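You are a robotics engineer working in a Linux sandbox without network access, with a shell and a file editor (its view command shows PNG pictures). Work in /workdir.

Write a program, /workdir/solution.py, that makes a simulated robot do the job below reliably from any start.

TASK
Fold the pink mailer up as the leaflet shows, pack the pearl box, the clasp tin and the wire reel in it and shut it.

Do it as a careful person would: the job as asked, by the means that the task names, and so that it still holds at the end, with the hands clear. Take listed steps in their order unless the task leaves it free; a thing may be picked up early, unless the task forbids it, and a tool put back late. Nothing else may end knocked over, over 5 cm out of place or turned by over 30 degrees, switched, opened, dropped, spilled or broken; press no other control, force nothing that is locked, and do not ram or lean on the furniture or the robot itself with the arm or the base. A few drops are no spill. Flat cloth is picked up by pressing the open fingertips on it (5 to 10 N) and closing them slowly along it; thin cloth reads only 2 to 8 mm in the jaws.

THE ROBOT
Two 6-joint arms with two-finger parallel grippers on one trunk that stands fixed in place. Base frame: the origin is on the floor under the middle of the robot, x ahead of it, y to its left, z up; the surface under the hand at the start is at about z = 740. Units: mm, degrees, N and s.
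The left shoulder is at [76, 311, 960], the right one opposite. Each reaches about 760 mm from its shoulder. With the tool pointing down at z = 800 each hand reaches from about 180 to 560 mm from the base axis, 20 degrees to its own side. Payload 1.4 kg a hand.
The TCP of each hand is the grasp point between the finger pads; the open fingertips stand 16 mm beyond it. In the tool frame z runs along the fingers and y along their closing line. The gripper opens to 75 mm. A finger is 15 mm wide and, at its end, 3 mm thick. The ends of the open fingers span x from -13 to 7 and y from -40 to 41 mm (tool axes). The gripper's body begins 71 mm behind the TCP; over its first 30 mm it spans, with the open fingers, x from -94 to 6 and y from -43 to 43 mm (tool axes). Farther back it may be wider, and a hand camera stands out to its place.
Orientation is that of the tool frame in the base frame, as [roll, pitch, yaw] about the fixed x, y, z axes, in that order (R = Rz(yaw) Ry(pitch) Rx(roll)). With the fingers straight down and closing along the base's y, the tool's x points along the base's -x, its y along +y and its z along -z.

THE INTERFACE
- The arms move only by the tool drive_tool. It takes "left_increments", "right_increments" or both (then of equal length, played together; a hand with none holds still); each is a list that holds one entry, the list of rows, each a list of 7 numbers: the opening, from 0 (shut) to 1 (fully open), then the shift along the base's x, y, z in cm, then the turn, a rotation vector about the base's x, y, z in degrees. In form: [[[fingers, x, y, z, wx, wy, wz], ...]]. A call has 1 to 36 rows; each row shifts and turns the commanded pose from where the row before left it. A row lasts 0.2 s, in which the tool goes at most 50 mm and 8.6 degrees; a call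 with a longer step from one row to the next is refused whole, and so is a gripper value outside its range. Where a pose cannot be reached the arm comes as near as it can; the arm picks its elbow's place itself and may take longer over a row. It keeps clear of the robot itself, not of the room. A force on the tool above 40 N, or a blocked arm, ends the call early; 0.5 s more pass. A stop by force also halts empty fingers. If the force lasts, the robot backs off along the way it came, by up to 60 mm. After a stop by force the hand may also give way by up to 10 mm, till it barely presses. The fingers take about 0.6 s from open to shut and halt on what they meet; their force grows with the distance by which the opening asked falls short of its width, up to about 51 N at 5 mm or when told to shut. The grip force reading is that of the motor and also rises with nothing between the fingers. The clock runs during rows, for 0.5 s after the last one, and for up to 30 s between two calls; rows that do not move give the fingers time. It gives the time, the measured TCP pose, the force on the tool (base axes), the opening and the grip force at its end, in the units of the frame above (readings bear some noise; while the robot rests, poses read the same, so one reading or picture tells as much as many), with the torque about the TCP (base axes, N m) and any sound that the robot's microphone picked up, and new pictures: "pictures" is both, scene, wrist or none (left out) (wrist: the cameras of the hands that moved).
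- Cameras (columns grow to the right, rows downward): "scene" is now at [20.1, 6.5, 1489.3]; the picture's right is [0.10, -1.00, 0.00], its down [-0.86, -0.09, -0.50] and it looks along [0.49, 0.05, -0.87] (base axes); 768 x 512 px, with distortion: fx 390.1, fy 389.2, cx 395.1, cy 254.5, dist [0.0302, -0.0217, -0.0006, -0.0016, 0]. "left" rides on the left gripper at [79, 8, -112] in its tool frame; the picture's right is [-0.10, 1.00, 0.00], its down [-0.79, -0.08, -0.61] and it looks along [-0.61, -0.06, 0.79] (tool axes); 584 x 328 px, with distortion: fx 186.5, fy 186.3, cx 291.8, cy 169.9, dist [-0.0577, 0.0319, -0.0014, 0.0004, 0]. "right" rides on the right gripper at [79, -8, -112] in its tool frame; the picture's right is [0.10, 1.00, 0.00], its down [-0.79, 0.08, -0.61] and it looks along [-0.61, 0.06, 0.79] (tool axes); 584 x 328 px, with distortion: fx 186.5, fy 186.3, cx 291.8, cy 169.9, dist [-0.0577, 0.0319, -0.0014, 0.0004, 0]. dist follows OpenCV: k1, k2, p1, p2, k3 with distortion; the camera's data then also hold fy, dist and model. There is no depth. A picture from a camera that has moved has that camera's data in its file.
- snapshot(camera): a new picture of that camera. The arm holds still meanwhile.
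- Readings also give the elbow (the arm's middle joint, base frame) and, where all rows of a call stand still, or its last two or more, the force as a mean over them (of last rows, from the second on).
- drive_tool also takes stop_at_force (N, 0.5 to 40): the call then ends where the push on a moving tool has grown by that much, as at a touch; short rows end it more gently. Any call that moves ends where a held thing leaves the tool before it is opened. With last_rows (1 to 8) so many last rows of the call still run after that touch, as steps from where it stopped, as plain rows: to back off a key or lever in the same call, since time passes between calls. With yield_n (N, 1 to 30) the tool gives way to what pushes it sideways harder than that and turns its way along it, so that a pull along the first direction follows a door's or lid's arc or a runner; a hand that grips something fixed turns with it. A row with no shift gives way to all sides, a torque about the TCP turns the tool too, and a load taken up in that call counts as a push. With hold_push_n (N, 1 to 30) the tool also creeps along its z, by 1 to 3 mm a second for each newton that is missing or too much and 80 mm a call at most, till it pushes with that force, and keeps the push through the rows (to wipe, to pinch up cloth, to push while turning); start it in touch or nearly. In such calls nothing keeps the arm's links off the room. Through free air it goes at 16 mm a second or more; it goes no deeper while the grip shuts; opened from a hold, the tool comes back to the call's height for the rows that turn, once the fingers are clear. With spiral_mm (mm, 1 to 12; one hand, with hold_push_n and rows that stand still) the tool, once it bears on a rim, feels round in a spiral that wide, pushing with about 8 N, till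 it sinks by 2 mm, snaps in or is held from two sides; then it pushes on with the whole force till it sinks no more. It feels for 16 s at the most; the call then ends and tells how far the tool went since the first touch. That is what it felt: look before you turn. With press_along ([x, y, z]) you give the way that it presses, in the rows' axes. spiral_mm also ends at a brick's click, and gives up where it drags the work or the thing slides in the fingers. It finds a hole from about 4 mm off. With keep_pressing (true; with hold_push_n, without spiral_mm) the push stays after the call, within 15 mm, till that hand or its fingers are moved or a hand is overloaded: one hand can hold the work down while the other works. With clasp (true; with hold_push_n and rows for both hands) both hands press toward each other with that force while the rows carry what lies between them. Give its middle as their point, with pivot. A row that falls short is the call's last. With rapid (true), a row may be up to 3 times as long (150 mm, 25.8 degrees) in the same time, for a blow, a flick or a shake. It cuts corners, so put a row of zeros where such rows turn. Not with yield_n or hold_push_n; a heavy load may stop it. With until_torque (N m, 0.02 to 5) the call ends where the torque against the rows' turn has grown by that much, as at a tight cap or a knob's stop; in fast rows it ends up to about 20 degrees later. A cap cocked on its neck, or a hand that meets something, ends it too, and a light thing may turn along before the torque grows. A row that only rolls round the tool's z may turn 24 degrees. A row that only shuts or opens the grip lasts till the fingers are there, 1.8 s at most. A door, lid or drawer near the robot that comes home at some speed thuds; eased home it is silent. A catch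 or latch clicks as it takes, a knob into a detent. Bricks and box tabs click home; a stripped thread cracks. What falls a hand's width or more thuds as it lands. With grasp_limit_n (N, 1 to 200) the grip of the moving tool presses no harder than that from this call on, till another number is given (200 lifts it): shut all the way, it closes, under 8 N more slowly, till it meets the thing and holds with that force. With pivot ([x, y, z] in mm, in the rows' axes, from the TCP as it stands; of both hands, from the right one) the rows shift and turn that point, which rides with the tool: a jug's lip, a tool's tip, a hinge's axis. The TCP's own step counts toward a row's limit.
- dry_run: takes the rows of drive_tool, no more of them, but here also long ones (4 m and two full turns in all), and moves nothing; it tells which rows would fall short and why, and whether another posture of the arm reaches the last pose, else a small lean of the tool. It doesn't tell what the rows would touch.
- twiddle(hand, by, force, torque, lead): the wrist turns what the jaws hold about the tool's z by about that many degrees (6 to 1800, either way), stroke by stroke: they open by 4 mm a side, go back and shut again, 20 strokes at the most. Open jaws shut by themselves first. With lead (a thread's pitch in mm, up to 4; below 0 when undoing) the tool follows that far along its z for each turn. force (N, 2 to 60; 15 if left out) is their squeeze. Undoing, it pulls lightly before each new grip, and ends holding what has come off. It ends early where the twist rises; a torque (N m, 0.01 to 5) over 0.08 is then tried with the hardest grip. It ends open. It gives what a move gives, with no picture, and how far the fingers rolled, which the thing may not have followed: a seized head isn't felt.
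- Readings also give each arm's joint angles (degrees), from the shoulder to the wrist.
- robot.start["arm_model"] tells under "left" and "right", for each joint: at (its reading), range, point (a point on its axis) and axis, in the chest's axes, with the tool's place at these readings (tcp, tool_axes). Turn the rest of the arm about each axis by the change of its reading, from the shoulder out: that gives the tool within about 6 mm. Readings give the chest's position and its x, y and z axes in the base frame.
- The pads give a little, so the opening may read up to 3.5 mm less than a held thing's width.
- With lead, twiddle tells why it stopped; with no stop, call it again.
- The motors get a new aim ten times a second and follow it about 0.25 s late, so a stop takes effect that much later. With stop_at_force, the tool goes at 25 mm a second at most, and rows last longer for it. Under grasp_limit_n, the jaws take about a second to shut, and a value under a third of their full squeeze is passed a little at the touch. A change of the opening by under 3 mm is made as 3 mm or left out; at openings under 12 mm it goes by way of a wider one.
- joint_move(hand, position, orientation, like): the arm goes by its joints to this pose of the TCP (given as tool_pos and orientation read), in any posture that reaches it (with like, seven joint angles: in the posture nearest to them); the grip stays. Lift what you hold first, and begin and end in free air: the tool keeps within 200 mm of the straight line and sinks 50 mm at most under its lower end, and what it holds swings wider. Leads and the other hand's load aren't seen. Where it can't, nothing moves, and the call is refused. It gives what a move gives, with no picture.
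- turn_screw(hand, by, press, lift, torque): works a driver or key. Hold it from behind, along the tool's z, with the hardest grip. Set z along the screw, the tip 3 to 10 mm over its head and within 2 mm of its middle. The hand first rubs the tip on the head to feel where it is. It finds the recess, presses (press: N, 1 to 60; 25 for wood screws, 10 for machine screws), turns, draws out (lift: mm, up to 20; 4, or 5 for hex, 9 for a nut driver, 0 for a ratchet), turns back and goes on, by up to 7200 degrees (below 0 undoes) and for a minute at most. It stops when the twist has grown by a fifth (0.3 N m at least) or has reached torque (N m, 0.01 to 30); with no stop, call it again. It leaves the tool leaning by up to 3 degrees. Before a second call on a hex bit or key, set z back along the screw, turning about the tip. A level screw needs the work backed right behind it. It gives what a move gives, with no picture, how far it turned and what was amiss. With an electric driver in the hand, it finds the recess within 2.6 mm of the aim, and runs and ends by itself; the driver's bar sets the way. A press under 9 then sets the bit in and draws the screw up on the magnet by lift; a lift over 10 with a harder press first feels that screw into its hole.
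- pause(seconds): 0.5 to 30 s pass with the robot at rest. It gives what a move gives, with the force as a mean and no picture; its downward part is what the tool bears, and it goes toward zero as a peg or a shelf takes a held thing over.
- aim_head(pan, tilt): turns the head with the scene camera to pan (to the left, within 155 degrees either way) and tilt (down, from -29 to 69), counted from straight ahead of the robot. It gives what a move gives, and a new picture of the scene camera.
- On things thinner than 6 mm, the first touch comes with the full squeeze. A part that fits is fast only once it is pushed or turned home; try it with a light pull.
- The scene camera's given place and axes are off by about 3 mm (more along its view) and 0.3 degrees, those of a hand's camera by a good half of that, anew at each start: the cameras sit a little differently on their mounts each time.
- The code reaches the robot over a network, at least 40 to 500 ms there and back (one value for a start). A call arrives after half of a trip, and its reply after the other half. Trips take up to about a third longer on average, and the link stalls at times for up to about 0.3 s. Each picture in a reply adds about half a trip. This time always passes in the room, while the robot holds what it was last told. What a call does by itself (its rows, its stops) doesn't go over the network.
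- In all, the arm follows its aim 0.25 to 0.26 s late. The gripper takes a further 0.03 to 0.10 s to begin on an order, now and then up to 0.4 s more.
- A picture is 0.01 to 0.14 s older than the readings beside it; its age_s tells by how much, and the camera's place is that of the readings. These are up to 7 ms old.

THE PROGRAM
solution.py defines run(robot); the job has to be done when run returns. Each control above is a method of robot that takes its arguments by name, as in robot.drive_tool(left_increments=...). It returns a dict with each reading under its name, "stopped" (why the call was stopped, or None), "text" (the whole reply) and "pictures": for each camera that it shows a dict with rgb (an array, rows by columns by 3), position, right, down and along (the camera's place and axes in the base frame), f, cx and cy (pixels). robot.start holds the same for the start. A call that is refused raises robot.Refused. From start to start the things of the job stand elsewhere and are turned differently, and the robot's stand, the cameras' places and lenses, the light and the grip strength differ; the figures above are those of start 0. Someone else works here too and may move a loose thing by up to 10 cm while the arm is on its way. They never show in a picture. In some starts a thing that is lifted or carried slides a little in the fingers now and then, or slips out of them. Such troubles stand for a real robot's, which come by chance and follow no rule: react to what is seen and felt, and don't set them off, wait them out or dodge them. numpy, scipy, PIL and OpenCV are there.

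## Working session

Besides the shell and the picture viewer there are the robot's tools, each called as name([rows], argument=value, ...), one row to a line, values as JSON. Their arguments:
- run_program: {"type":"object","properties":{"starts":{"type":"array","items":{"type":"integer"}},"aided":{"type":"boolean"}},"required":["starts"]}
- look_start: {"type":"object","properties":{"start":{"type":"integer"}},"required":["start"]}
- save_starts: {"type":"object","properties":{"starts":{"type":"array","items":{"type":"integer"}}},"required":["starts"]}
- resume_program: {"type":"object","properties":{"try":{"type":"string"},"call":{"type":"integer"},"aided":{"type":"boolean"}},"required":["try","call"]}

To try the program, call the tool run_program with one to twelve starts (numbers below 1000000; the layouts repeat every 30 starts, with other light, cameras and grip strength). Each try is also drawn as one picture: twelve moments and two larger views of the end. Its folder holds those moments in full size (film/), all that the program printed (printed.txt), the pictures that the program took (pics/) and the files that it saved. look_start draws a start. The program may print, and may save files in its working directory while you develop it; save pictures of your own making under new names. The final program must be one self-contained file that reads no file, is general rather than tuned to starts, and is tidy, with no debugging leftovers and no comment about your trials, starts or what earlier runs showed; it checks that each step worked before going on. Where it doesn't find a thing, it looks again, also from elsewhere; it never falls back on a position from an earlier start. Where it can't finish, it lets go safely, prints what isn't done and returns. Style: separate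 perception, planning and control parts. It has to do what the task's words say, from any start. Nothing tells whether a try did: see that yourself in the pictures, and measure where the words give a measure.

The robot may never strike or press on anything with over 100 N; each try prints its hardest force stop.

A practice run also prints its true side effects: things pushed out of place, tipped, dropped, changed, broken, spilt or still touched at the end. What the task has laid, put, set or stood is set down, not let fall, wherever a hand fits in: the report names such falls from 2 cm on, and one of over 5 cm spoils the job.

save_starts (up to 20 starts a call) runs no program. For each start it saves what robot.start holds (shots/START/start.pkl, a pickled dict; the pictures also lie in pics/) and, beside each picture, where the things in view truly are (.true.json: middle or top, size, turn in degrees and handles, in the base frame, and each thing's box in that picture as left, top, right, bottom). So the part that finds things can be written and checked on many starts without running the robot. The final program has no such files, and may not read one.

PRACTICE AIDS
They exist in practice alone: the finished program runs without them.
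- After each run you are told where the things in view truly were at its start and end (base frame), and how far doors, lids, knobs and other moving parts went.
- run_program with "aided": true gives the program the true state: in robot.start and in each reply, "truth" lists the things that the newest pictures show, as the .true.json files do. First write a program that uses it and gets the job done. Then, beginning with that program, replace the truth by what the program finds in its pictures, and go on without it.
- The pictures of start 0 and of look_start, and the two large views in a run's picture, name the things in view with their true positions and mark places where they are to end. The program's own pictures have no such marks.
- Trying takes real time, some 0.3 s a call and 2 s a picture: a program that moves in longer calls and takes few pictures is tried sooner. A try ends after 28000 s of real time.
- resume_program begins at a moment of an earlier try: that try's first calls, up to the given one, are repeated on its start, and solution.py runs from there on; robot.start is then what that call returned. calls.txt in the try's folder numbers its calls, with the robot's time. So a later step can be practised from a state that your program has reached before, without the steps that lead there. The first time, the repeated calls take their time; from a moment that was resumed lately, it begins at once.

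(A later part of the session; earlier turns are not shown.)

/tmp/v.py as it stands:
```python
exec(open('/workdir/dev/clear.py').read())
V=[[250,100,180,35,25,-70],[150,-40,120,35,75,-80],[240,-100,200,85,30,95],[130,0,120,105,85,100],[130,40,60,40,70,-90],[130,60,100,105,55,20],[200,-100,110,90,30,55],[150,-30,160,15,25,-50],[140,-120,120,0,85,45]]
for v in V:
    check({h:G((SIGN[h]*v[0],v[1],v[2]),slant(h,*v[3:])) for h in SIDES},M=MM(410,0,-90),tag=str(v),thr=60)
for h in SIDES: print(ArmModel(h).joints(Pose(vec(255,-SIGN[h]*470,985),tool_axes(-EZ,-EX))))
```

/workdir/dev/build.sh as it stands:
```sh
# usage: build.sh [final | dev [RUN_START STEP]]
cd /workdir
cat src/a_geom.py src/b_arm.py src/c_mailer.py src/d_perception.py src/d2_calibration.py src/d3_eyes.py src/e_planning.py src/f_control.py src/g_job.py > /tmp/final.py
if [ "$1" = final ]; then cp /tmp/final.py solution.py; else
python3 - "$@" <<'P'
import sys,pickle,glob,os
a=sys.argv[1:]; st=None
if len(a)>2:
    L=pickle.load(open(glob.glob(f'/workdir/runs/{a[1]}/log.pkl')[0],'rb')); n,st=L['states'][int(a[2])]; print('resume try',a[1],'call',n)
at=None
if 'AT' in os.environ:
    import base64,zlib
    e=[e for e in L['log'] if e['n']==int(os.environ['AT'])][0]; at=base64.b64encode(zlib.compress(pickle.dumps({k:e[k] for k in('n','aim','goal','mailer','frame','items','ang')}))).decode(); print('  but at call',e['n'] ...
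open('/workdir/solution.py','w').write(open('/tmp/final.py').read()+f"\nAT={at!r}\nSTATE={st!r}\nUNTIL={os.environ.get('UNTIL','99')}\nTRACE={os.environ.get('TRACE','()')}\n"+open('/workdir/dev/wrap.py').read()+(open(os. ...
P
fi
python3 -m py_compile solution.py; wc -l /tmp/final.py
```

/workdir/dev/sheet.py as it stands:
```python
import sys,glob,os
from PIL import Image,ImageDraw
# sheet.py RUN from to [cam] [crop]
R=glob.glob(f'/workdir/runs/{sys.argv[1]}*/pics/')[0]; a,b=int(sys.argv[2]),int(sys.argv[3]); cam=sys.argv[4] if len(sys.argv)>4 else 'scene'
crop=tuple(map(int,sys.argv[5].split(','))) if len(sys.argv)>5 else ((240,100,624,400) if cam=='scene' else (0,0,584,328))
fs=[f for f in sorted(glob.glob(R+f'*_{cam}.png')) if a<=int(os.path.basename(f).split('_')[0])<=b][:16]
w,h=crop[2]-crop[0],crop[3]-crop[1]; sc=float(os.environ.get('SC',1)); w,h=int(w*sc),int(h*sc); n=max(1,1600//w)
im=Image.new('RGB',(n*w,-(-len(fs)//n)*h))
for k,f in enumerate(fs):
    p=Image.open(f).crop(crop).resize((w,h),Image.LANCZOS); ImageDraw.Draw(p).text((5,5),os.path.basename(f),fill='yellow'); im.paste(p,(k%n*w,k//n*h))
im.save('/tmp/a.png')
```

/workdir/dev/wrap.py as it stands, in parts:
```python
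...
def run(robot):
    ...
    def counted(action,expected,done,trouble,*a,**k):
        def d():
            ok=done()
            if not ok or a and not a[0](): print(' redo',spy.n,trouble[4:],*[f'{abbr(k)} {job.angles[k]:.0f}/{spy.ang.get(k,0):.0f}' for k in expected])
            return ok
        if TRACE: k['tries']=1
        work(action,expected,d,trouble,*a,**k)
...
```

run_program(starts=[85,86,78], aided=true)

```text
start 85: the program ran to its end; ended at 234 s after 87 calls; force stops 1, the hardest at 40 N; side effects: none; picture: runs/152_start85/film.png
truly, at the start (base frame, mm): pink mailer middle [511.0, 191.0, 741.0], turned 33.0 degrees; pearl box middle [383.0, 567.0, 748.0], turned -57.0 degrees; pink mailer inside top [508.0, 194.0, 743.0], turned 33.0 degrees; clasp tin middle [539.0, 522.0, 748.0], turned 67.0 degrees; wire reel middle [467.0, -198.0, 748.0], turned 155.0 degrees; pink mailer left inner wall middle [344.0, 82.0, 741.0], turned to 0.0 degrees (shut 90.0, open 0.0); pink mailer left wall top middle [372.0, 101.0, 741.0], turned to 0.0 degrees (shut 90.0, open 0.0); pink mailer left outer wall middle [402.0, 120.0, 741.0], turned to -0.0 degrees (shut 90.0, open 0.0); pink mailer left front ear middle [457.0, 52.0, 741.0], turned to -0.0 degrees (shut 90.0, open 0.0); pink mailer left back ear middle [363.0, 198.0, 741.0], turned to 0.0 degrees (shut 90.0, open 0.0); pink mailer tuck flap middle [370.0, 406.0, 741.0], turned to -0.0 degrees (shut 90.0, open 0.0); pink mailer left lid wing middle [323.0, 277.0, 741.0], turned to 0.0 degrees (shut 90.0, open 0.0); pink mailer front wall middle [558.0, 117.0, 741.0], turned to 0.0 degrees (shut 90.0, open 0.0); pink mailer lid middle [415.0, 337.0, 741.0],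 turned to -0.0 degrees (shut 90.0, open 0.0); pink mailer back wall middle [462.0, 264.0, 741.0], turned to -0.0 degrees (shut 90.0, open 0.0); pink mailer right lid wing middle [507.0, 397.0, 741.0], turned to 0.0 degrees (shut 90.0, open 0.0)
truly, at the end (base frame, mm): pink mailer middle [396.0, -2.0, 742.0], turned -89.0 degrees; pearl box middle [383.0, 567.0, 748.0], turned -57.0 degrees; pink mailer inside top [400.0, -2.0, 743.0], turned -89.0 degrees; clasp tin middle [539.0, 522.0, 748.0], turned 67.0 degrees; wire reel middle [459.0, -444.0, 748.0], turned 121.0 degrees; pink mailer right inner wall middle [400.0, -201.0, 742.0], turned to 0.1 degrees (shut 90.0, open 0.0); pink mailer left inner wall middle [393.0, 198.0, 742.0], turned to -0.0 degrees (shut 90.0, open 0.0); pink mailer right wall top middle [399.0, -166.0, 742.0], turned to -0.1 degrees (shut 90.0, open 0.0); pink mailer left wall top middle [393.0, 163.0, 742.0], turned to 0.3 degrees (shut 90.0, open 0.0); pink mailer right outer wall middle [398.0, -132.0, 742.0], turned to 0.3 degrees (shut 90.0, open 0.0); pink mailer left outer wall middle [394.0, 128.0, 742.0], turned to 0.1 degrees (shut 90.0, open 0.0); pink mailer right front ear middle [312.0, -123.0, 742.0], turned to 0.5 degrees (shut 90.0, open 0.0); pink mailer left front ear middle [307.0, 117.0, 742.0], turned to 0.3 degrees (shut 90.0, open 0.0); pink mailer left back ear middle [481.0, 120.0, 742.0], turned to 0.0 degrees (shut 90.0, open 0.0); pink mailer right back ear middle [485.0, -120.0, 742.0], turned to 0.4 degrees (shut 90.0, open 0.0); pink mailer left lid wing middle [569.0, 112.0, 742.0], turned to 0.2 degrees (shut 90.0, open 0.0)
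truly, parts that move: pink mailer left inner wall turns from 90 (shut) to 0 (open) degrees: 0 at the start, 0 to 0 on the way, -0 at the end; pink mailer left wall top turns from 90 (shut) to 0 (open) degrees: 0 at the start, 0 to 0.5 on the way, 0.3 at the end; pink mailer left outer wall turns from 90 (shut) to 0 (open) degrees: -0 at the start, -0 to 0.1 on the way, 0.1 at the end; pink mailer left front ear turns from 90 (shut) to 0 (open) degrees: -0 at the start, -0 to 0.3 on the way, 0.3 at the end; pink mailer left back ear turns from 90 (shut) to 0 (open) degrees: 0 at the start, 0 to 0.2 on the way, 0 at the end; pink mailer tuck flap turns from 90 (shut) to 0 (open) degrees: -0 at the start, -0 to 0.2 on the way, 0.2 at the end; pink mailer left lid wing turns from 90 (shut) to 0 (open) degrees: 0 at the start, 0 to 0.2 on the way, 0.2 at the end; pink mailer front wall turns from 90 (shut) to 0 (open) degrees: 0 at the start, 0 to 0.7 on the way, 0.7 at the end
 ! 81 seat_pinch stopped in row 5 (right hand): the force on the tool passed its limit at 40 N (the readings are from after the
 setback 81 seat_pinch stopped in row 5 (right hand): the force on the tool passed 
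 redo 87 front wall stays flat FW -2/1
 redo 87 front wall stays flat FW -2/1
FAILED step 3 87 Failure('the front wall stays flat')
calls 87 t 233 cpu 22

start 86: the program ran to its end; ended at 206 s after 73 calls; force stops 0; side effects: none; picture: runs/152_start86/film.png
truly, at the start (base frame, mm): pink mailer middle [384.0, 91.0, 741.0], turned -101.0 degrees; pearl box middle [293.0, 481.0, 748.0], turned -104.0 degrees; pink mailer inside top [388.0, 91.0, 743.0], turned -101.0 degrees; clasp tin middle [301.0, 369.0, 748.0], turned -86.0 degrees; wire reel middle [452.0, -239.0, 748.0], turned -92.0 degrees; pink mailer right front ear middle [277.0, -10.0, 741.0], turned to -0.0 degrees (shut 90.0, open 0.0); pink mailer left inner wall middle [421.0, 287.0, 741.0], turned to 0.0 degrees (shut 90.0, open 0.0); pink mailer left wall top middle [415.0, 254.0, 741.0], turned to 0.0 degrees (shut 90.0, open 0.0); pink mailer right outer wall middle [361.0, -36.0, 741.0], turned to -0.0 degrees (shut 90.0, open 0.0); pink mailer right wall top middle [354.0, -71.0, 741.0], turned to 0.0 degrees (shut 90.0, open 0.0); pink mailer right inner wall middle [348.0, -104.0, 741.0], turned to 0.0 degrees (shut 90.0, open 0.0); pink mailer left front ear middle [321.0, 225.0, 741.0], turned to -0.0 degrees (shut 90.0, open 0.0); pink mailer left outer wall middle [408.0, 219.0, 741.0], turned to -0.0 degrees (shut 90.0, open 0.0); pink mailer front wall middle [298.0, 108.0, 741.0], turned to 0.0 degrees (shut 90.0, open 0.0); pink mailer right back ear middle [448.0, -42.0, 741.0], turned to 0.0 degrees (shut 90.0, open 0.0); pink mailer left back ear middle [492.0, 193.0, 741.0], turned to 0.0 degrees (shut 90.0, open 0.0)
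truly, at the end (base frame, mm): pink mailer middle [394.0, 8.0, 742.0], turned -90.0 degrees; pearl box middle [293.0, 481.0, 748.0], turned -104.0 degrees; pink mailer inside top [398.0, 8.0, 743.0], turned -90.0 degrees; clasp tin middle [398.0, 442.0, 748.0], turned -79.0 degrees; pink mailer front wall middle [307.0, 8.0, 744.0], turned to 4.4 degrees (shut 90.0, open 0.0); pink mailer right front ear middle [307.0, -112.0, 744.0], turned to 0.1 degrees (shut 90.0, open 0.0); pink mailer right outer wall middle [394.0, -122.0, 742.0], turned to 0.2 degrees (shut 90.0, open 0.0); pink mailer right wall top middle [393.0, -157.0, 742.0], turned to -0.1 degrees (shut 90.0, open 0.0); pink mailer left front ear middle [308.0, 128.0, 744.0], turned to 0.0 degrees (shut 90.0, open 0.0); pink mailer right inner wall middle [393.0, -191.0, 742.0], turned to 0.1 degrees (shut 90.0, open 0.0); pink mailer back wall middle [482.0, 7.0, 742.0], turned to -0.0 degrees (shut 90.0, open 0.0); pink mailer right back ear middle [480.0, -113.0, 742.0], turned to 0.0 degrees (shut 90.0, open 0.0); pink mailer left outer wall middle [395.0, 138.0, 742.0], turned to 0.0 degrees (shut 90.0, open 0.0); pink mailer left wall top middle [395.0, 173.0, 742.0], turned to 0.0 degrees (shut 90.0, open 0.0); pink mailer left back ear middle [481.0, 127.0, 742.0], turned to 0.1 degrees (shut 90.0, open 0.0); pink mailer left inner wall middle [395.0, 207.0, 742.0], turned to 0.0 degrees (shut 90.0, open 0.0)
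truly, parts that move: pink mailer right front ear turns from 90 (shut) to 0 (open) degrees: -0 at the start, -0 to 0.1 on the way, 0.1 at the end; pink mailer left inner wall turns from 90 (shut) to 0 (open) degrees: 0 at the start, 0 to 0 on the way, 0 at the end; pink mailer left wall top turns from 90 (shut) to 0 (open) degrees: 0 at the start, 0 to 0 on the way, 0 at the end; pink mailer right outer wall turns from 90 (shut) to 0 (open) degrees: -0 at the start, -0 to 0.4 on the way, 0.2 at the end; pink mailer right wall top turns from 90 (shut) to 0 (open) degrees: 0 at the start, -0.1 to 0 on the way, -0.1 at the end; pink mailer right inner wall turns from 90 (shut) to 0 (open) degrees: 0 at the start, 0 to 0.1 on the way, 0.1 at the end; pink mailer left front ear turns from 90 (shut) to 0 (open) degrees: -0 at the start, -0 to -0 on the way, 0 at the end; pink mailer left outer wall turns from 90 (shut) to 0 (open) degrees: -0 at the start, -0 to 0.1 on the way, 0 at the end
 redo 73 front wall stays flat FW 3/4
 redo 73 front wall stays flat FW 3/4
FAILED step 3 73 Failure('the front wall stays flat')
calls 73 t 205 cpu 18

start 78: the program ran to its end; ended at 1358 s after 840 calls; force stops 0; side effects: none; picture: runs/152_start78/film.png
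truly, at the start (base frame, mm): pink mailer middle [462.0, 139.0, 741.0], turned -73.0 degrees; pearl box middle [505.0, 459.0, 748.0], turned -12.0 degrees; pink mailer inside top [466.0, 140.0, 743.0], turned -73.0 degrees; clasp tin middle [645.0, 379.0, 748.0], turned -179.0 degrees; wire reel middle [630.0, -77.0, 748.0], turned 177.0 degrees; pink mailer right front ear middle [414.0, 0.0, 741.0], turned to -0.0 degrees (shut 90.0, open 0.0); pink mailer front wall middle [378.0, 114.0, 741.0], turned to 0.0 degrees (shut 90.0, open 0.0); pink mailer right outer wall middle [500.0, 15.0, 741.0], turned to -0.0 degrees (shut 90.0, open 0.0); pink mailer right wall top middle [510.0, -19.0, 741.0], turned to 0.0 degrees (shut 90.0, open 0.0); pink mailer right inner wall middle [519.0, -52.0, 741.0], turned to 0.0 degrees (shut 90.0, open 0.0); pink mailer left front ear middle [345.0, 229.0, 741.0], turned to -0.0 degrees (shut 90.0, open 0.0); pink mailer right back ear middle [580.0, 49.0, 741.0], turned to 0.0 degrees (shut 90.0, open 0.0); pink mailer left inner wall middle [405.0, 330.0, 741.0], turned to 0.0 degrees (shut 90.0, open 0.0); pink mailer left outer wall middle [425.0, 264.0, 741.0], turned to -0.0 degrees (shut 90.0, open 0.0); pink mailer back wall middle [547.0, 165.0, 741.0], turned to -0.0 degrees (shut 90.0, open 0.0); pink mailer left wall top middle [415.0, 297.0, 741.0], turned to 0.0 degrees (shut 90.0, open 0.0)
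truly, at the end (base frame, mm): pink mailer middle [441.0, 0.0, 741.0], turned -90.0 degrees; pearl box middle [505.0, 459.0, 748.0], turned -12.0 degrees; pink mailer inside top [445.0, 0.0, 743.0], turned -90.0 degrees; clasp tin middle [400.0, 435.0, 748.0], turned -165.0 degrees; wire reel middle [535.0, -435.0, 748.0], turned 139.0 degrees; pink mailer left lid wing middle [516.0, 110.0, 857.0], turned to 0.1 degrees (shut 90.0, open 0.0); pink mailer right lid wing middle [521.0, -110.0, 856.0], turned to -12.5 degrees (shut 90.0, open 0.0); pink mailer left wall top middle [441.0, 95.0, 805.0], turned to 80.7 degrees (shut 90.0, open 0.0); pink mailer right inner wall middle [441.0, -197.0, 752.0], turned to 18.9 degrees (shut 90.0, open 0.0); pink mailer right front ear middle [409.0, -94.0, 773.0], turned to 92.8 degrees (shut 90.0, open 0.0); pink mailer left outer wall middle [441.0, 98.0, 773.0], turned to 89.6 degrees (shut 90.0, open 0.0); pink mailer right wall top middle [441.0, -165.0, 742.0], turned to 0.2 degrees (shut 90.0, open 0.0); pink mailer left inner wall middle [441.0, 91.0, 775.0], turned to 98.5 degrees (shut 90.0, open 0.0); pink mailer right back ear middle [474.0, -94.0, 773.0], turned to 91.5 degrees (shut 90.0, open 0.0); pink mailer right outer wall middle [441.0, -130.0, 742.0], turned to 0.1 degrees (shut 90.0, open 0.0); pink mailer tuck flap middle [540.0, 0.0, 936.0], turned to -0.9 degrees (shut 90.0, open 0.0)
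truly, parts that move: pink mailer right front ear turns from 90 (shut) to 0 (open) degrees: -0 at the start, -27 to 172 on the way, 92.8 at the end; pink mailer front wall turns from 90 (shut) to 0 (open) degrees: 0 at the start, 0 to 146.2 on the way, 87.9 at the end; pink mailer right outer wall turns from 90 (shut) to 0 (open) degrees: -0 at the start, -0.2 to 0.8 on the way, 0.1 at the end; pink mailer right wall top turns from 90 (shut) to 0 (open) degrees: 0 at the start, -0.5 to 4.7 on the way, 0.2 at the end; pink mailer right inner wall turns from 90 (shut) to 0 (open) degrees: 0 at the start, -0.1 to 42.1 on the way, 18.9 at the end; pink mailer left front ear turns from 90 (shut) to 0 (open) degrees: -0 at the start, -27 to 167.5 on the way, 89.5 at the end; pink mailer right back ear turns from 90 (shut) to 0 (open) degrees: 0 at the start, -47 to 155 on the way, 91.5 at the end; pink mailer left inner wall turns from 90 (shut) to 0 (open) degrees: 0 at the start, -0.2 to 111.3 on the way, 98.5 at the end
 ! 208 pinch_up stopped in row 3 (right hand): the held thing left the tool; the commanded pose is now the measured one
 ! 209 pinch_up stopped in row 1 (right hand): the held thing left the tool; the commanded pose is now the measured one
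 ! 829 snap_tabs heard: click, click
DONE calls 840 t 1356 cpu 49
```

```bash
cd /workdir; sed -i "s/        if TRACE: k\['tries'\]=1/        if now[0] in TRACE and STATE: k['tries']=1/" dev/wrap.py; UNTIL=6 sh dev/build.sh dev; python3 dev/sheet.py 151_start86 300 450 scene 200,130,584,400; cat runs/152_start78/verbose.txt | sed -n '/^-- 4/,/^-- 5/p'
```

```text
2344 /tmp/final.py
-- 4 folding the back wall up 104 353.9
136 slide [444. -64.] -117 d[-4.  3.] -0 t0
168 slide [447. -80.] -126 d[-4.  3.] 0 t0
223 attempt [449. -78.] -124 d[-4.  3.] -0 t0 RLW 18/16
294 attempt [453. -82.] -126 d[-4.  3.] 0 t0 BW 54/55 lid 1/-1 RLW 6/2
324 slide [437. -38.] -115 d[-3.  1.] -0 t0
356 slide [425. -26.] -111 d[-4.  2.] -1 t0
445 attempt [430. -26.] -109 d[-3.  3.] 0 t0 BW 88/88 lid -15/-15 LBE -26/-24? RBE -19/-19 RLW -10/-12 FW 18/18
-- 5 folding the front wall up 445 781.6
```

run_program(starts=[85,86], aided=true)

```text
start 85: the program ran to its end; ended at 1040 s after 411 calls; force stops 0; side effects: none; picture: runs/153_start85/film.png
truly, at the start (base frame, mm): pink mailer middle [511.0, 191.0, 741.0], turned 33.0 degrees; pearl box middle [383.0, 567.0, 748.0], turned -57.0 degrees; pink mailer inside top [508.0, 194.0, 743.0], turned 33.0 degrees; clasp tin middle [539.0, 522.0, 748.0], turned 67.0 degrees; wire reel middle [467.0, -198.0, 748.0], turned 155.0 degrees; pink mailer left inner wall middle [344.0, 82.0, 741.0], turned to 0.0 degrees (shut 90.0, open 0.0); pink mailer left wall top middle [372.0, 101.0, 741.0], turned to 0.0 degrees (shut 90.0, open 0.0); pink mailer left outer wall middle [402.0, 120.0, 741.0], turned to -0.0 degrees (shut 90.0, open 0.0); pink mailer left front ear middle [457.0, 52.0, 741.0], turned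 to -0.0 degrees (shut 90.0, open 0.0); pink mailer left back ear middle [363.0, 198.0, 741.0], turned to 0.0 degrees (shut 90.0, open 0.0); pink mailer tuck flap middle [370.0, 406.0, 741.0], turned to -0.0 degrees (shut 90.0, open 0.0); pink mailer left lid wing middle [323.0, 277.0, 741.0], turned to 0.0 degrees (shut 90.0, open 0.0); pink mailer front wall middle [558.0, 117.0, 741.0], turned to 0.0 degrees (shut 90.0, open 0.0); pink mailer lid middle [415.0, 337.0, 741.0], turned to -0.0 degrees (shut 90.0, open 0.0); pink mailer back wall middle [462.0, 264.0, 741.0], turned to -0.0 degrees (shut 90.0, open 0.0); pink mailer right lid wing middle [507.0, 397.0, 741.0], turned to 0.0 degrees (shut 90.0, open 0.0)
truly, at the end (base frame, mm): pink mailer middle [430.0, -5.0, 741.0], turned -91.0 degrees; pearl box middle [383.0, 567.0, 748.0], turned -57.0 degrees; pink mailer inside top [434.0, -5.0, 743.0], turned -91.0 degrees; clasp tin middle [539.0, 522.0, 748.0], turned 67.0 degrees; wire reel middle [458.0, -441.0, 748.0], turned 121.0 degrees; pink mailer right lid wing middle [518.0, -117.0, 854.0], turned to 0.9 degrees (shut 90.0, open 0.0); pink mailer left lid wing middle [522.0, 104.0, 853.0], turned to 0.1 degrees (shut 90.0, open 0.0); pink mailer right inner wall middle [426.0, -202.0, 752.0], turned to 19.5 degrees (shut 90.0, open 0.0); pink mailer left inner wall middle [433.0, 193.0, 752.0], turned to 18.7 degrees (shut 90.0, open 0.0); pink mailer right front ear middle [390.0, -99.0, 776.0], turned to 90.8 degrees (shut 90.0, open 0.0); pink mailer left front ear middle [394.0, 90.0, 776.0], turned to 90.8 degrees (shut 90.0, open 0.0); pink mailer right wall top middle [427.0, -170.0, 742.0], turned to 0.3 degrees (shut 90.0, open 0.0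); pink mailer left wall top middle [433.0, 160.0, 742.0], turned to 0.3 degrees (shut 90.0, open 0.0); pink mailer right back ear middle [464.0, -100.0, 775.0], turned to 90.3 degrees (shut 90.0, open 0.0); pink mailer right outer wall middle [428.0, -135.0, 742.0], turned to 0.0 degrees (shut 90.0, open 0.0); pink mailer left back ear middle [468.0, 90.0, 775.0], turned to 88.5 degrees (shut 90.0, open 0.0)
truly, parts that move: pink mailer left inner wall turns from 90 (shut) to 0 (open) degrees: 0 at the start, 0 to 42.6 on the way, 18.7 at the end; pink mailer left wall top turns from 90 (shut) to 0 (open) degrees: 0 at the start, -0.5 to 3.4 on the way, 0.3 at the end; pink mailer left outer wall turns from 90 (shut) to 0 (open) degrees: -0 at the start, -0.2 to 0.9 on the way, 0 at the end; pink mailer left front ear turns from 90 (shut) to 0 (open) degrees: -0 at the start, -22.5 to 170.2 on the way, 90.8 at the end; pink mailer left back ear turns from 90 (shut) to 0 (open) degrees: 0 at the start, -67.1 to 153.9 on the way, 88.5 at the end; pink mailer tuck flap turns from 90 (shut) to 0 (open) degrees: -0 at the start, -1.3 to 0.3 on the way, -1.1 at the end; pink mailer left lid wing turns from 90 (shut) to 0 (open) degrees: 0 at the start, 0 to 0.2 on the way, 0.1 at the end; pink mailer front wall turns from 90 (shut) to 0 (open) degrees: 0 at the start, 0 to 144.6 on the way, 78.2 at the end
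 redo 140 right lid wing stays flat RLW 16/20
 setback 168 lift_back_wall the card does not give way
 redo 177 back wall does not rise BW -0/0 lid 1/-0 RLW 29/33
DONE calls 411 t 1038 cpu 47

start 86: the program ran to its end; ended at 975 s after 410 calls; force stops 1, the hardest at 40 N; side effects: none; picture: runs/153_start86/film.png
truly, at the start (base frame, mm): pink mailer middle [384.0, 91.0, 741.0], turned -101.0 degrees; pearl box middle [293.0, 481.0, 748.0], turned -104.0 degrees; pink mailer inside top [388.0, 91.0, 743.0], turned -101.0 degrees; clasp tin middle [301.0, 369.0, 748.0], turned -86.0 degrees; wire reel middle [452.0, -239.0, 748.0], turned -92.0 degrees; pink mailer right front ear middle [277.0, -10.0, 741.0], turned to -0.0 degrees (shut 90.0, open 0.0); pink mailer left inner wall middle [421.0, 287.0, 741.0], turned to 0.0 degrees (shut 90.0, open 0.0); pink mailer left wall top middle [415.0, 254.0, 741.0], turned to 0.0 degrees (shut 90.0, open 0.0); pink mailer right outer wall middle [361.0, -36.0, 741.0], turned to -0.0 degrees (shut 90.0, open 0.0); pink mailer right wall top middle [354.0, -71.0, 741.0], turned to 0.0 degrees (shut 90.0, open 0.0); pink mailer right inner wall middle [348.0, -104.0, 741.0], turned to 0.0 degrees (shut 90.0, open 0.0); pink mailer left front ear middle [321.0, 225.0, 741.0], turned to -0.0 degrees (shut 90.0, open 0.0); pink mailer left outer wall middle [408.0, 219.0, 741.0], turned to -0.0 degrees (shut 90.0, open 0.0); pink mailer front wall middle [298.0, 108.0, 741.0], turned to 0.0 degrees (shut 90.0, open 0.0); pink mailer right back ear middle [448.0, -42.0, 741.0], turned to 0.0 degrees (shut 90.0, open 0.0); pink mailer left back ear middle [492.0, 193.0, 741.0], turned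 to 0.0 degrees (shut 90.0, open 0.0)
truly, at the end (base frame, mm): pink mailer middle [446.0, -6.0, 741.0], turned -90.0 degrees; pearl box middle [293.0, 481.0, 748.0], turned -104.0 degrees; pink mailer inside top [450.0, -6.0, 743.0], turned -90.0 degrees; clasp tin middle [399.0, 442.0, 748.0], turned -79.0 degrees; wire reel middle [443.0, -434.0, 748.0], turned -120.0 degrees; pink mailer left inner wall middle [446.0, 191.0, 752.0], turned to 18.8 degrees (shut 90.0, open 0.0); pink mailer right inner wall middle [445.0, -203.0, 752.0], turned to 19.5 degrees (shut 90.0, open 0.0); pink mailer right front ear middle [407.0, -101.0, 776.0], turned to 89.7 degrees (shut 90.0, open 0.0); pink mailer right lid wing middle [546.0, -116.0, 849.0], turned to -12.8 degrees (shut 90.0, open 0.0); pink mailer left front ear middle [407.0, 88.0, 776.0], turned to 91.4 degrees (shut 90.0, open 0.0); pink mailer left lid wing middle [542.0, 104.0, 852.0], turned to 0.1 degrees (shut 90.0, open 0.0); pink mailer left wall top middle [446.0, 159.0, 742.0], turned to 0.2 degrees (shut 90.0, open 0.0); pink mailer right wall top middle [445.0, -171.0, 742.0], turned to 0.2 degrees (shut 90.0, open 0.0); pink mailer right back ear middle [484.0, -101.0, 776.0], turned to 90.2 degrees (shut 90.0, open 0.0); pink mailer right outer wall middle [445.0, -136.0, 742.0], turned to 0.0 degrees (shut 90.0, open 0.0); pink mailer left outer wall middle [446.0, 124.0, 742.0], turned to 0.0 degrees (shut 90.0, open 0.0)
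truly, parts that move: pink mailer right front ear turns from 90 (shut) to 0 (open) degrees: -0 at the start, -28.8 to 169.5 on the way, 89.7 at the end; pink mailer left inner wall turns from 90 (shut) to 0 (open) degrees: 0 at the start, -0.4 to 42.3 on the way, 18.8 at the end; pink mailer left wall top turns from 90 (shut) to 0 (open) degrees: 0 at the start, -0.2 to 0.7 on the way, 0.2 at the end; pink mailer right outer wall turns from 90 (shut) to 0 (open) degrees: -0 at the start, -0.1 to 0.6 on the way, 0 at the end; pink mailer right wall top turns from 90 (shut) to 0 (open) degrees: 0 at the start, -0.2 to 2.4 on the way, 0.2 at the end; pink mailer right inner wall turns from 90 (shut) to 0 (open) degrees: 0 at the start, 0 to 43.1 on the way, 19.5 at the end; pink mailer left front ear turns from 90 (shut) to 0 (open) degrees: -0 at the start, -28.8 to 166.3 on the way, 91.4 at the end; pink mailer left outer wall turns from 90 (shut) to 0 (open) degrees: -0 at the start, -0.1 to 0.2 on the way, 0 at the end
 redo 74 front wall stays flat FW 14/15
 ! 329 turn_ears_in stopped in row 5 (left hand): the force on the tool passed its limit at 40 N (the readings are from after the 
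 setback 329 turn_ears_in stopped in row 5 (left hand): the force on the tool passed i
 redo 339 left ears do not stay in LBE -27/-26 LFE -13/-14 BW 79/77 FW 87/87 lid -18/-15
DONE calls 410 t 974 cpu 46
```

View /tmp/a.png

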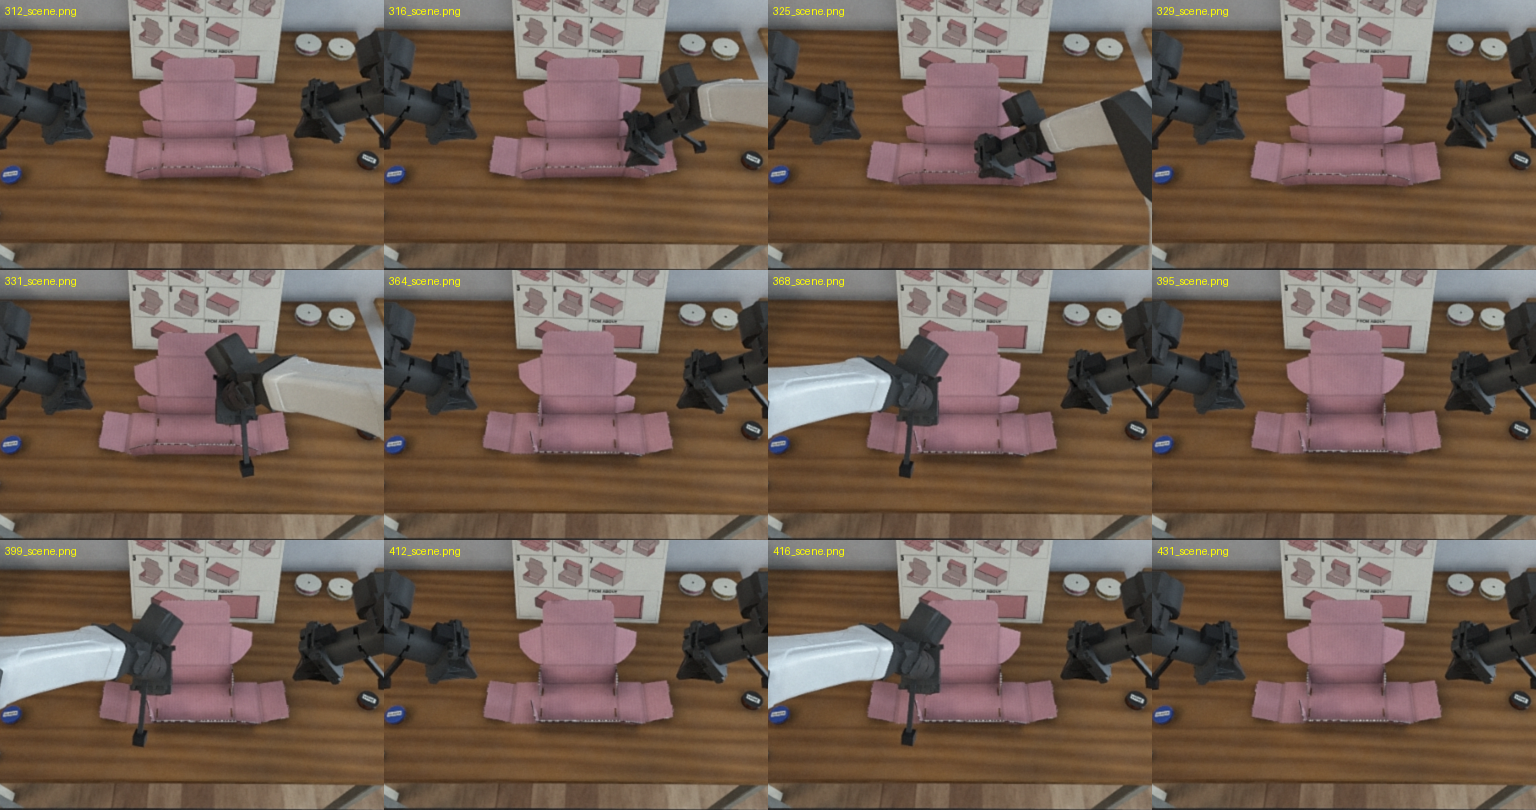

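```bash
cd /workdir; for d in runs/14[3-9]_start* runs/15[0-3]_start* runs/13[5-9]_start*; do [ -f $d/verbose.txt ] && grep -q '^-- 6' $d/verbose.txt && grep -q '^-- 5' $d/verbose.txt && { echo -n "${d#runs/} "; sed -n '/^-- 4/,/^-- 7/p' $d/verbose.txt | grep -o -E '(FW|BW) -?[0-9]+/-?[0-9]+|^-- [0-9]|setback' | sed -E 's/ -?[0-9]+\// /; s/-- /|/' | tr '\n' ' '; echo; }; done; python3 dev/v.py 153_start86 318 340 lr FW,BW; python3 dev/v.py 153_start85 140 200 r BW,RLW,lid
```

```text
143_start60 |4 BW 55 BW 91 FW 18 |5 FW 38 BW 85 FW 86 BW 84 |6 BW 82 FW 79 BW 81 FW 77 |7 
143_start61 |4 BW 52 BW 88 FW 23 |5 FW 38 BW 82 FW 87 BW 81 |6 BW 79 FW 79 BW 78 FW 75 |7 
143_start62 |4 BW 56 setback BW 50 FW 22 BW 92 FW 22 |5 FW 38 BW 87 FW 86 BW 85 |6 BW 81 FW 75 BW 80 FW 78 |7 
143_start63 |4 BW 56 BW 87 FW 18 |5 FW 37 BW 78 FW 86 BW 78 |6 BW 77 FW 78 BW 76 FW 78 |7 
143_start64 |4 BW 57 BW 91 FW 16 |5 FW 39 BW 83 FW 85 BW 83 |6 BW 81 FW 77 BW 81 FW 80 |7 
143_start65 |4 BW 55 BW 90 FW 16 |5 FW 39 BW 82 FW 87 BW 82 |6 BW 79 FW 77 BW 79 FW 78 |7 
143_start66 |4 BW 56 BW 91 FW 16 |5 FW 39 BW 82 FW 86 BW 82 |6 BW 81 FW 80 BW 81 FW 78 |7 
143_start67 |4 BW 55 BW 91 FW 17 |5 FW 38 BW 80 FW 85 BW 80 |6 BW 80 FW 77 BW 78 FW 77 |7 
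150_start68 |4 BW 56 BW 86 FW 20 |5 FW 38 BW 80 FW 85 BW 79 |6 BW 74 FW 77 BW 74 FW 78 |7 
150_start69 |4 BW 56 BW 89 FW 19 |5 FW 38 BW 83 FW 87 BW 82 |6 BW 81 FW 77 BW 81 FW 78 |7 
150_start70 |4 setback BW 56 BW 88 FW 22 |5 FW 38 BW 78 FW 85 BW 78 |6 BW 77 FW 76 BW 77 FW 78 |7 
150_start71 |4 BW 56 BW 91 FW 17 |5 FW 37 BW 84 FW 86 BW 84 |6 BW 81 FW 79 BW 80 FW 80 |7 
150_start72 |4 BW 55 BW 91 FW 16 |5 FW 37 BW 82 FW 86 BW 81 |6 BW 80 FW 77 BW 80 FW 78 |7 
150_start73 |4 BW 56 BW 89 FW 19 |5 FW 38 BW 78 FW 87 BW 78 |6 BW 78 FW 81 BW 78 FW 78 |7 
150_start74 |4 BW 55 BW 87 FW 17 |5 FW 38 BW 79 FW 86 BW 79 |6 BW 76 FW 80 BW 76 FW 78 |7 
150_start75 |4 BW 56 BW 88 FW 16 |5 FW 38 BW 81 FW 87 BW 80 |6 BW 76 FW 71 BW 76 FW 75 |7 
152_start78 |4 BW 55 BW 88 FW 18 |5 FW 38 BW 77 FW 87 BW 77 |6 BW 76 FW 80 BW 76 FW 78 |7 
153_start85 |4 setback BW 0 BW 57 BW 92 FW 16 |5 FW 38 BW 84 FW 85 BW 83 |6 BW 82 FW 77 BW 81 FW 78 |7 
153_start86 |4 BW 55 BW 88 FW 23 |5 FW 38 BW 77 FW 87 BW 77 |6 setback BW 77 FW 87 BW 77 FW 80 BW 77 FW 78 |7 
319 hold_down l[-208 -55 190] e[0 -2 0] F[-1 1 0] g0 r[68 -40 109] e[0 -1 -4] F[-1 2 0] g0 => [443, -6] -90 t0 BW78 FW87
321 hold_down l[-208 -55 190] e[0 -2 0] F[-1 1 0] g0 r[57 -9 6] e[-1 0 -3] F[1 1 -1] g0
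322 hold_down l[-208 -55 190] e[0 -2 0] F[-1 1 -1] g0 r[58 -11 7] e[0 -2 -2] F[-1 -1 -1] g0
323 hold_down l[-208 -55 190] e[0 -2 0] F[-1 1 0] g0 r[59 -10 6] e[1 -1 -3] F[1 -1 0] g0
324 hold_down l[-208 -55 190] e[0 -2 0] F[-1 1 0] g0 r[59 -11 7] e[1 -2 -2] F[-1 1 1] g0
325 hold_down l[-208 -55 190] e[0 -2 0] F[0 0 0] g0 r[60 -10 5] e[2 -1 2] F[0 0 -2] g0
326 hold_down l[-208 -55 190] e[0 -2 0] F[0 1 0] g0 r[58 -11 5] e[0 -2 2] F[0 1 -14] g0
327 turn_ears l[-169 94 65] e[1 -3 1] F[-2 7 -1] g0 r[59 -11 5] e[1 -2 2] F[-1 1 -15] g0
328 turn_ears l[-170 97 63] e[-1 0 -1] F[1 0 0] g0 r[59 -11 5] e[1 -2 2] F[1 2 -15] g0
329 turn_ears l[-129 99 6] e[-10 2 3] F[-1 1 0] g0 r[54 -3 11] e[-4 6 8] F[0 -1 0] g0
330 attempt l[-129 99 6] e[0 0 0] F[0 0 0] g0 r[56 -6 7] e[0 0 0] F[-1 0 0] g0
331 attempt l[-189 91 78] e[0 -2 -2] F[1 -6 2] g0 r[56 -7 7] e[0 0 -1] F[-1 1 0] g0
332 attempt l[-206 -52 190] e[1 1 0] F[0 -2 0] g0 r[56 -7 7] e[0 -1 -1] F[1 0 -1] g0
333 attempt l[-207 -52 189] e[1 1 -1] F[0 -1 0] g0 r[58 -10 5] e[2 -3 -2] F[-1 1 0] g0
334 attempt l[-207 -52 189] e[1 1 -1] F[-1 -1 0] g0 r[72 -47 108] e[4 -8 -5] F[0 -2 1] g0
335 attempt l[-206 -52 189] e[1 1 -1] F[1 -1 0] g0 r[198 -58 183] e[5 -8 -7] F[0 -4 -1] g0
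336 attempt l[-206 -52 189] e[1 1 -1] F[1 0 0] g0 r[191 -51 190] e[-1 -1 0] F[1 1 0] g0 => [444, -6] -90 t0 BW77 FW87
340 hold_down l[-206 -53 189] e[1 0 -1] F[0 -2 0] g0 r[67 -38 116] e[-1 1 3] F[0 -1 0] g0
141 pinch_up r[113 190 61] e[0 0 1] F[1 0 0] g68 => [404, -88] -127 t0 BW0 lid0 RLW20
143 seat_pinc r[113 188 8] e[0 -2 -2] F[2 -1 1] g68
144 seat_pinc r[113 189 8] e[0 -1 -2] F[-2 2 -1] g68
145 seat_pinc r[114 189 8] e[1 -1 -2] F[0 0 0] g68
146 seat_pinc r[111 190 10] e[-1 0 0] F[-1 0 0] g68
147 seat_pinc r[112 191 6] e[0 1 6] F[-1 2 -5] g68
148 seat_pinc r[111 191 6] e[-1 1 6] F[1 3 -22] g67
149 seat_pinc r[108 189 5] e[1 -2 -1] F[-4 1 -18] g59
150 pinch_up r[102 190 24] e[2 0 -3] F[-7 2 -18] g47
151 pinch_up r[112 190 77] e[-2 0 2] F[2 0 0] g60 => [403, -88] -127 t0 BW0 lid0 RLW33
154 lift_back r[401 102 246] e[-1 -2 1] F[0 0 1] g60
155 hold_down r[401 103 246] e[-1 -1 1] F[1 0 0] g60 => [403, -88] -127 t0 BW0 lid0? RLW33?
157 hold_down r[401 103 246] e[-1 -1 1] F[0 1 1] g60
158 hold_down r[401 103 247] e[-1 -1 2] F[0 0 0] g60
159 hold_down r[401 103 247] e[0 -1 2] F[0 0 0] g60
160 lift_back r[158 190 84] e[-1 2 1] F[0 -5 2] g26
161 lift_back r[154 189 27] e[1 1 2] F[0 4 -2] g26
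162 lift_back r[154 190 26] e[0 2 1] F[0 -1 0] g26
163 lift_back r[153 188 23] e[-1 0 -2] F[1 -4 1] g26
164 lift_back r[153 186 21] e[-1 -2 -4] F[1 -1 1] g26
165 lift_back r[120 186 19] e[6 -2 -4] F[-2 5 -2] g26
166 lift_back r[120 186 19] e[6 -2 -3] F[-1 2 -1] g0
167 lift_back r[117 150 94] e[-3 -10 10] F[-1 -3 0] g0
168 lift_back r[118 80 130] e[-3 -25 5] F[1 1 0] g0
169 attempt r[119 79 129] e[1 -1 0] F[0 0 0] g0
170 attempt r[189 91 183] e[0 -2 2] F[1 2 -1] g0
171 attempt r[105 57 192] e[1 2 2] F[0 3 2] g0
172 attempt r[104 56 192] e[1 1 2] F[1 0 1] g0
173 attempt r[104 56 193] e[0 1 3] F[1 0 1] g0
174 attempt r[104 56 193] e[0 1 3] F[0 1 1] g0 => [405, -88] -126 t0 BW0 lid0 RLW33
178 lift_back r[402 102 245] e[1 1 0] F[0 2 0] g0
179 hold_down r[402 103 245] e[1 1 0] F[0 1 0] g0 => [405, -88] -126 t0 BW0 lid0? RLW33?
181 hold_down r[402 103 245] e[1 1 0] F[1 1 1] g0
182 hold_down r[402 103 245] e[1 1 0] F[0 0 0] g0
183 hold_down r[402 103 245] e[1 1 0] F[0 1 0] g0
184 lift_back r[159 189 84] e[0 1 2] F[1 2 0] g26
185 lift_back r[156 189 25] e[2 1 0] F[1 2 -1] g26
186 lift_back r[153 189 25] e[-1 1 0] F[0 0 0] g26
187 lift_back r[112 189 27] e[-2 1 6] F[1 -4 1] g26
188 lift_back r[111 189 28] e[-3 1 7] F[-2 2 -4] g2
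189 lift_back r[118 162 82] e[-1 3 -2] F[4 -5 6] g2
190 lift_back r[124 105 119] e[3 1 -5] F[1 -4 2] g2
191 lift_back r[127 42 123] e[7 4 -9] F[-1 -6 7] g2
192 lift_back r[126 41 123] e[6 3 -9] F[-7 -7 4] g2
193 lift_back r[125 41 126] e[5 4 -6] F[-4 -8 6] g2
194 lift_back r[125 42 126] e[5 4 -6] F[-5 -5 6] g2
195 lift_back r[125 42 126] e[5 5 -6] F[-4 -5 6] g2
196 lift_back r[123 130 107] e[2 2 -5] F[2 3 1] g2
197 lift_back r[167 136 128] e[0 0 1] F[1 4 0] g24
198 finish r[105 54 191] e[1 1 1] F[2 -4 0] g24
199 finish r[105 54 191] e[1 1 1] F[0 0 0] g24
200 finish r[105 54 191] e[1 1 1] F[0 -1 0] g24
```

```bash
cd /workdir; sed -n '/^def back_wall_under/,/^# ---- Rolling/p' src/e_planning.py | head -90; cat src/c_mailer.py | sed -n 1,75p
```

```text
def back_wall_under(tip):
    """The angle of the back wall, if a fingertip at this pose touches its outer face."""
    _, y, z = tip.p - vec(0, HALF_DEPTH, CARD / 2)
    return np.degrees(np.arctan2(z, y) + np.arctan2(4, np.hypot(y, z)))


def way_behind_back_wall(angle):
    """From the side, through the notch between the ear and the lid's wing."""
    wall, goal = panel_pose("back wall", {"back wall": angle}), behind_back_wall(min(angle, 72), angle)
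    return [Goal(Pose(wall.apply(vec(outward, HALF_DEPTH + radius, -behind)), goal.pose.R))
            for outward, radius, behind in ((185, 80, 12), (125, 70, 21), (70, 55, 17))]


def on_front_edge(angle, rest):
    """The finger's flank under the edge of the front wall, which clings to it as it goes up."""
    wall = panel_pose("front wall", {"front wall": angle})
    edge = wall.apply(vec(-32, -HALF_DEPTH - WALL, -1.5))
    force = (np.interp(angle, (35, 60), (1.5, 0)) * EY
             + wall.R[:, 2] * crease_moment("front wall", angle, rest) / WALL)
    return Goal(Pose(edge + vec(0, 1, -min(14, edge[2] - 7.5)), slant(RIGHT, 52, 47, -62)), 0,
                force - 0.25 * force[1] * EX)


def under_front_wall(angle, rest):
    """The fingertip on the outer face of the front wall, turned so as to meet it end on."""
    def at(*values):
        return np.interp(angle, (45, 75, 100, 150), values)

    wall = panel_pose("front wall", {"front wall": angle})
    point = wall.apply(vec(-33, -HALF_DEPTH - at(44, 48, 50, 50), -at(13, 6, 3, 3)))
    axes = slant(RIGHT, at(45, 32, 28, 28), at(38, 29, 26, 38), at(0, 10, 20, 35))
    force = wall.R[:, 2] * (crease_moment("front wall", angle, rest) + 25 * max(0, angle - 137)) / 50
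    return Goal(Pose(point, axes), 0, force - 0.25 * force[1] * EX)


def behind_ear(side, end, wall, angle, rest=0.0):
    name, stages = f"{side} {end} ear", (0, 45, 90, 120, 152)
    first, last = {BACK: (vec(84, 36, 60), vec(12, 42, 10)), FRONT: (vec(35, 42, -15), vec(88, 46, 5))}[end]
    ear = panel_pose(name, {end + " wall": wall, name: angle})
    height = np.interp(angle, stages, (10, 15, 24, 17, 10))
    force = ear.R[:, 2] * crease_moment(name, angle, rest) / 43
    force[2] += 0 if rest else np.interp(angle, stages, (0, 0.4, 0, -1.2, -1.8))
    return Goal(Pose(ear.apply(vec(SIGN[side] * 138, END_SIGN[end] * (HALF_DEPTH + height), -5)),
                     slant(side, *first + (last - first) * np.clip(angle / 152, 0, 1))), 0, force)


def way_behind_ear(side, end, wall, angle):
    start = behind_ear(side, end, wall, min(angle - 20, -30)).shifted(y=0.75 * END_SIGN[end] * max(0, -angle - 24))
    return [start.shifted(SIGN[side] * 50, 0, 60), start.shifted(SIGN[side] * 25, 0, 8), start]


def righting(side, end, angle):
    """A fingertip on the front wall, or a finger's flank round the corner of the back wall."""
    outward, angles, past = {BACK: (96, (62, 21, 90), 11), FRONT: (70, (35, 48, -10), 0)}[end]
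    wall, axes = panel_pose(end + " wall", {end + " wall": angle}), slant(side, *angles)
    point = wall.apply(vec(SIGN[side] * outward, END_SIGN[end] * (HALF_DEPTH + 47), -5.5))
    return Goal(Pose(point + past * axes[:, 2], axes), 0, wall.R[:, 2] * 0.8 * (angle > 85))


def before_wing(side, angle):
    """A fingertip on the inner face of a wing of the standing lid."""
    wing = panel_pose(side + " lid wing", {"back wall": 87, side + " lid wing": angle})
    return Goal(Pose(wing.apply(vec(SIGN[side] * 127, 181.5, 5)), slant(side, 35, 40)))


# ---- Side walls ---------------------------------------------------------------------

# Outer wall's angle, angle of the two creases beyond it, the inner fingertip's distance from
# the last crease, gap, elevation, lean towards the lid, and the force outward and upward.
ROLL_STAGES = np.array([
    (8, 24, 45, 0, 30, 0, 0, 0.4), (30, 37, 43, 0, 28, 0, -0.5, 0.2), (50, 44, 38, 0, 24, 4, -0.8, 0),
    (53, 46, 36, 15, 23, 5, -0.8, 0), (55, 48, 36, 30, 22, 6, -0.8, 0), (58, 51, 36, 45, 21, 7, -0.9, 0),
    (60, 54, 37, 58, 20, 8, -1, -0.3), (70, 75, 39, 58, 32, 18, -1.2, -1), (78, 100, 42, 54, 60, 30, -1.2, -1.5),
    (85, 125, 44, 48, 81, 30, -1.5, -2), (88, 138, 46, 42, 86, 30, -1.8, -2.3), (89, 150, 48, 35, 89, 30, -2, -2.5),
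    (90, 155, 51, 33, 90, 30, -2, -3.5)])


def rolling(side, outer, bend, distance, gap, elevation, lean, outward, upward):
    """The jaws astride a side wall as it is rolled over its ears."""
    s, top = SIGN[side], max(0, bend - 18 * max(0, 1 - bend / 70)) / 2
    inner = panel_pose(side + " inner wall",
                       {side + " outer wall": outer, side + " wall top": top, side + " inner wall": bend - top})
    axes = turn(EX * lean) @ slant(side, np.interp(elevation, (30, 70), (78, 90)), elevation, 90)
    across = axes[:, 1] * np.sign(axes[:, 1] @ vec(-s * sin(elevation), 0, cos(elevation)))
    point = inner.apply(vec(s * (168.1 + distance), -8, -CARD / 2))
    return Goal(Pose(point - across * gap / 2, axes), gap, vec(s * outward, 0, upward))


def rolled(side, gap):
    return rolling(side, 90, 180, 48, 10, 90, 30, 0, 0).opened(gap)
# ======================================================================================
# Model of the mailer
# ======================================================================================

CARD = 3.0
HALF_WIDTH, HALF_DEPTH, WALL = 98.2, 56.5, 63.0
HEM, TABS = ("outer wall", "wall top", "inner wall"), 2    # of each side wall
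FRONT, BACK = "front", "back"
END_SIGN = {FRONT: -1, BACK: 1}


@dataclass
class Panel:
    """A panel of the flat blank: it hangs on its parent by a crease and reaches outward from it."""
    parent: str
    crease: np.ndarray
    outward: np.ndarray
    outline: np.ndarray

    @property
    def axis(self):
        return vec(self.outward[1], -self.outward[0], 0)

    @property
    def length(self):
        return ((self.outline - self.crease) @ self.outward).max()


def blank_panels():
    def panel(parent, crease, outward, outline):
        return Panel(parent, vec(*crease, 0), outward, np.array([(x, y, 0.0) for x, y in outline]))

    def mirrored(half):
        return half + [(-x, y) for x, y in half[::-1]]

    notch = [(11.5 * sin(a), -119.5 + 11.5 * cos(a)) for a in (12, 38, 64, 90)]
    corner = [(60 + 22 * cos(a), 264 + 22 * sin(a)) for a in np.linspace(0, 90, 5)]
    ear = [(95, 59.5), (146.8, 59.5), (146.8, 102), (121, 117), (95, 117.8)]
    panels = {
        "base": panel(None, (0, 0), EY, mirrored([(98.2, -56.5), (98.2, 56.5)])),
        "front wall": panel("base", (0, -56.5), -EY, mirrored(notch + [(95, -119.5), (95, -56.5)])),
        "back wall": panel("base", (0, 56.5), EY, mirrored([(95, 56.5), (95, 119.5)])),
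        "lid": panel("back wall", (0, 119.5), EY, mirrored([(87, 119.5), (87, 229)])),
        "tuck": panel("lid", (0, 229), EY, mirrored([(81, 229)] + corner))}
    for side, sign in SIGN.items():
        for name, parent, crease, outline in (
                ("front ear", "front wall", (95, -88), [(x, -y) for x, y in ear[::-1]]),
                ("back ear", "back wall", (95, 88), ear),
                ("outer wall", "base", (98.2, 0),
                 [(98.2, -58.2), (161.2, -58.2), (161.2, 58.2), (98.2, 58.2)]),
                ("wall top", side + " outer wall", (161.2, 0),
                 [(161.2, -55.5), (168.1, -54.6), (168.1, 54.6), (161.2, 55.5)]),
                ("inner wall", side + " wall top", (168.1, 0),
                 [(168.1, -54.6), (229.7, -52), (229.7, 52), (168.1, 54.6)]),
                ("lid wing", "lid", (87, 190),
                 [(87, 122), (97, 124.5), (107, 130.3), (118, 140), (130, 154.5), (139.3, 170),
                  (139.3, 205.5), (87, 224)])):
            panels[f"{side} {name}"] = panel(parent, (sign * crease[0], crease[1]), sign * EX,
                                             [(sign * x, y) for x, y in outline[::sign]])
    return panels


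PANELS = blank_panels()
CREASES = [name for name in PANELS if name != "base"]


@dataclass
class Mailer:
    """Where the mailer lies and how far each crease is folded."""
    frame: Pose
    angles: dict = field(default_factory=lambda: dict.fromkeys(CREASES, 0.0))

    def folded(self, angles):
        return Mailer(self.frame, {**self.angles, **angles})
```

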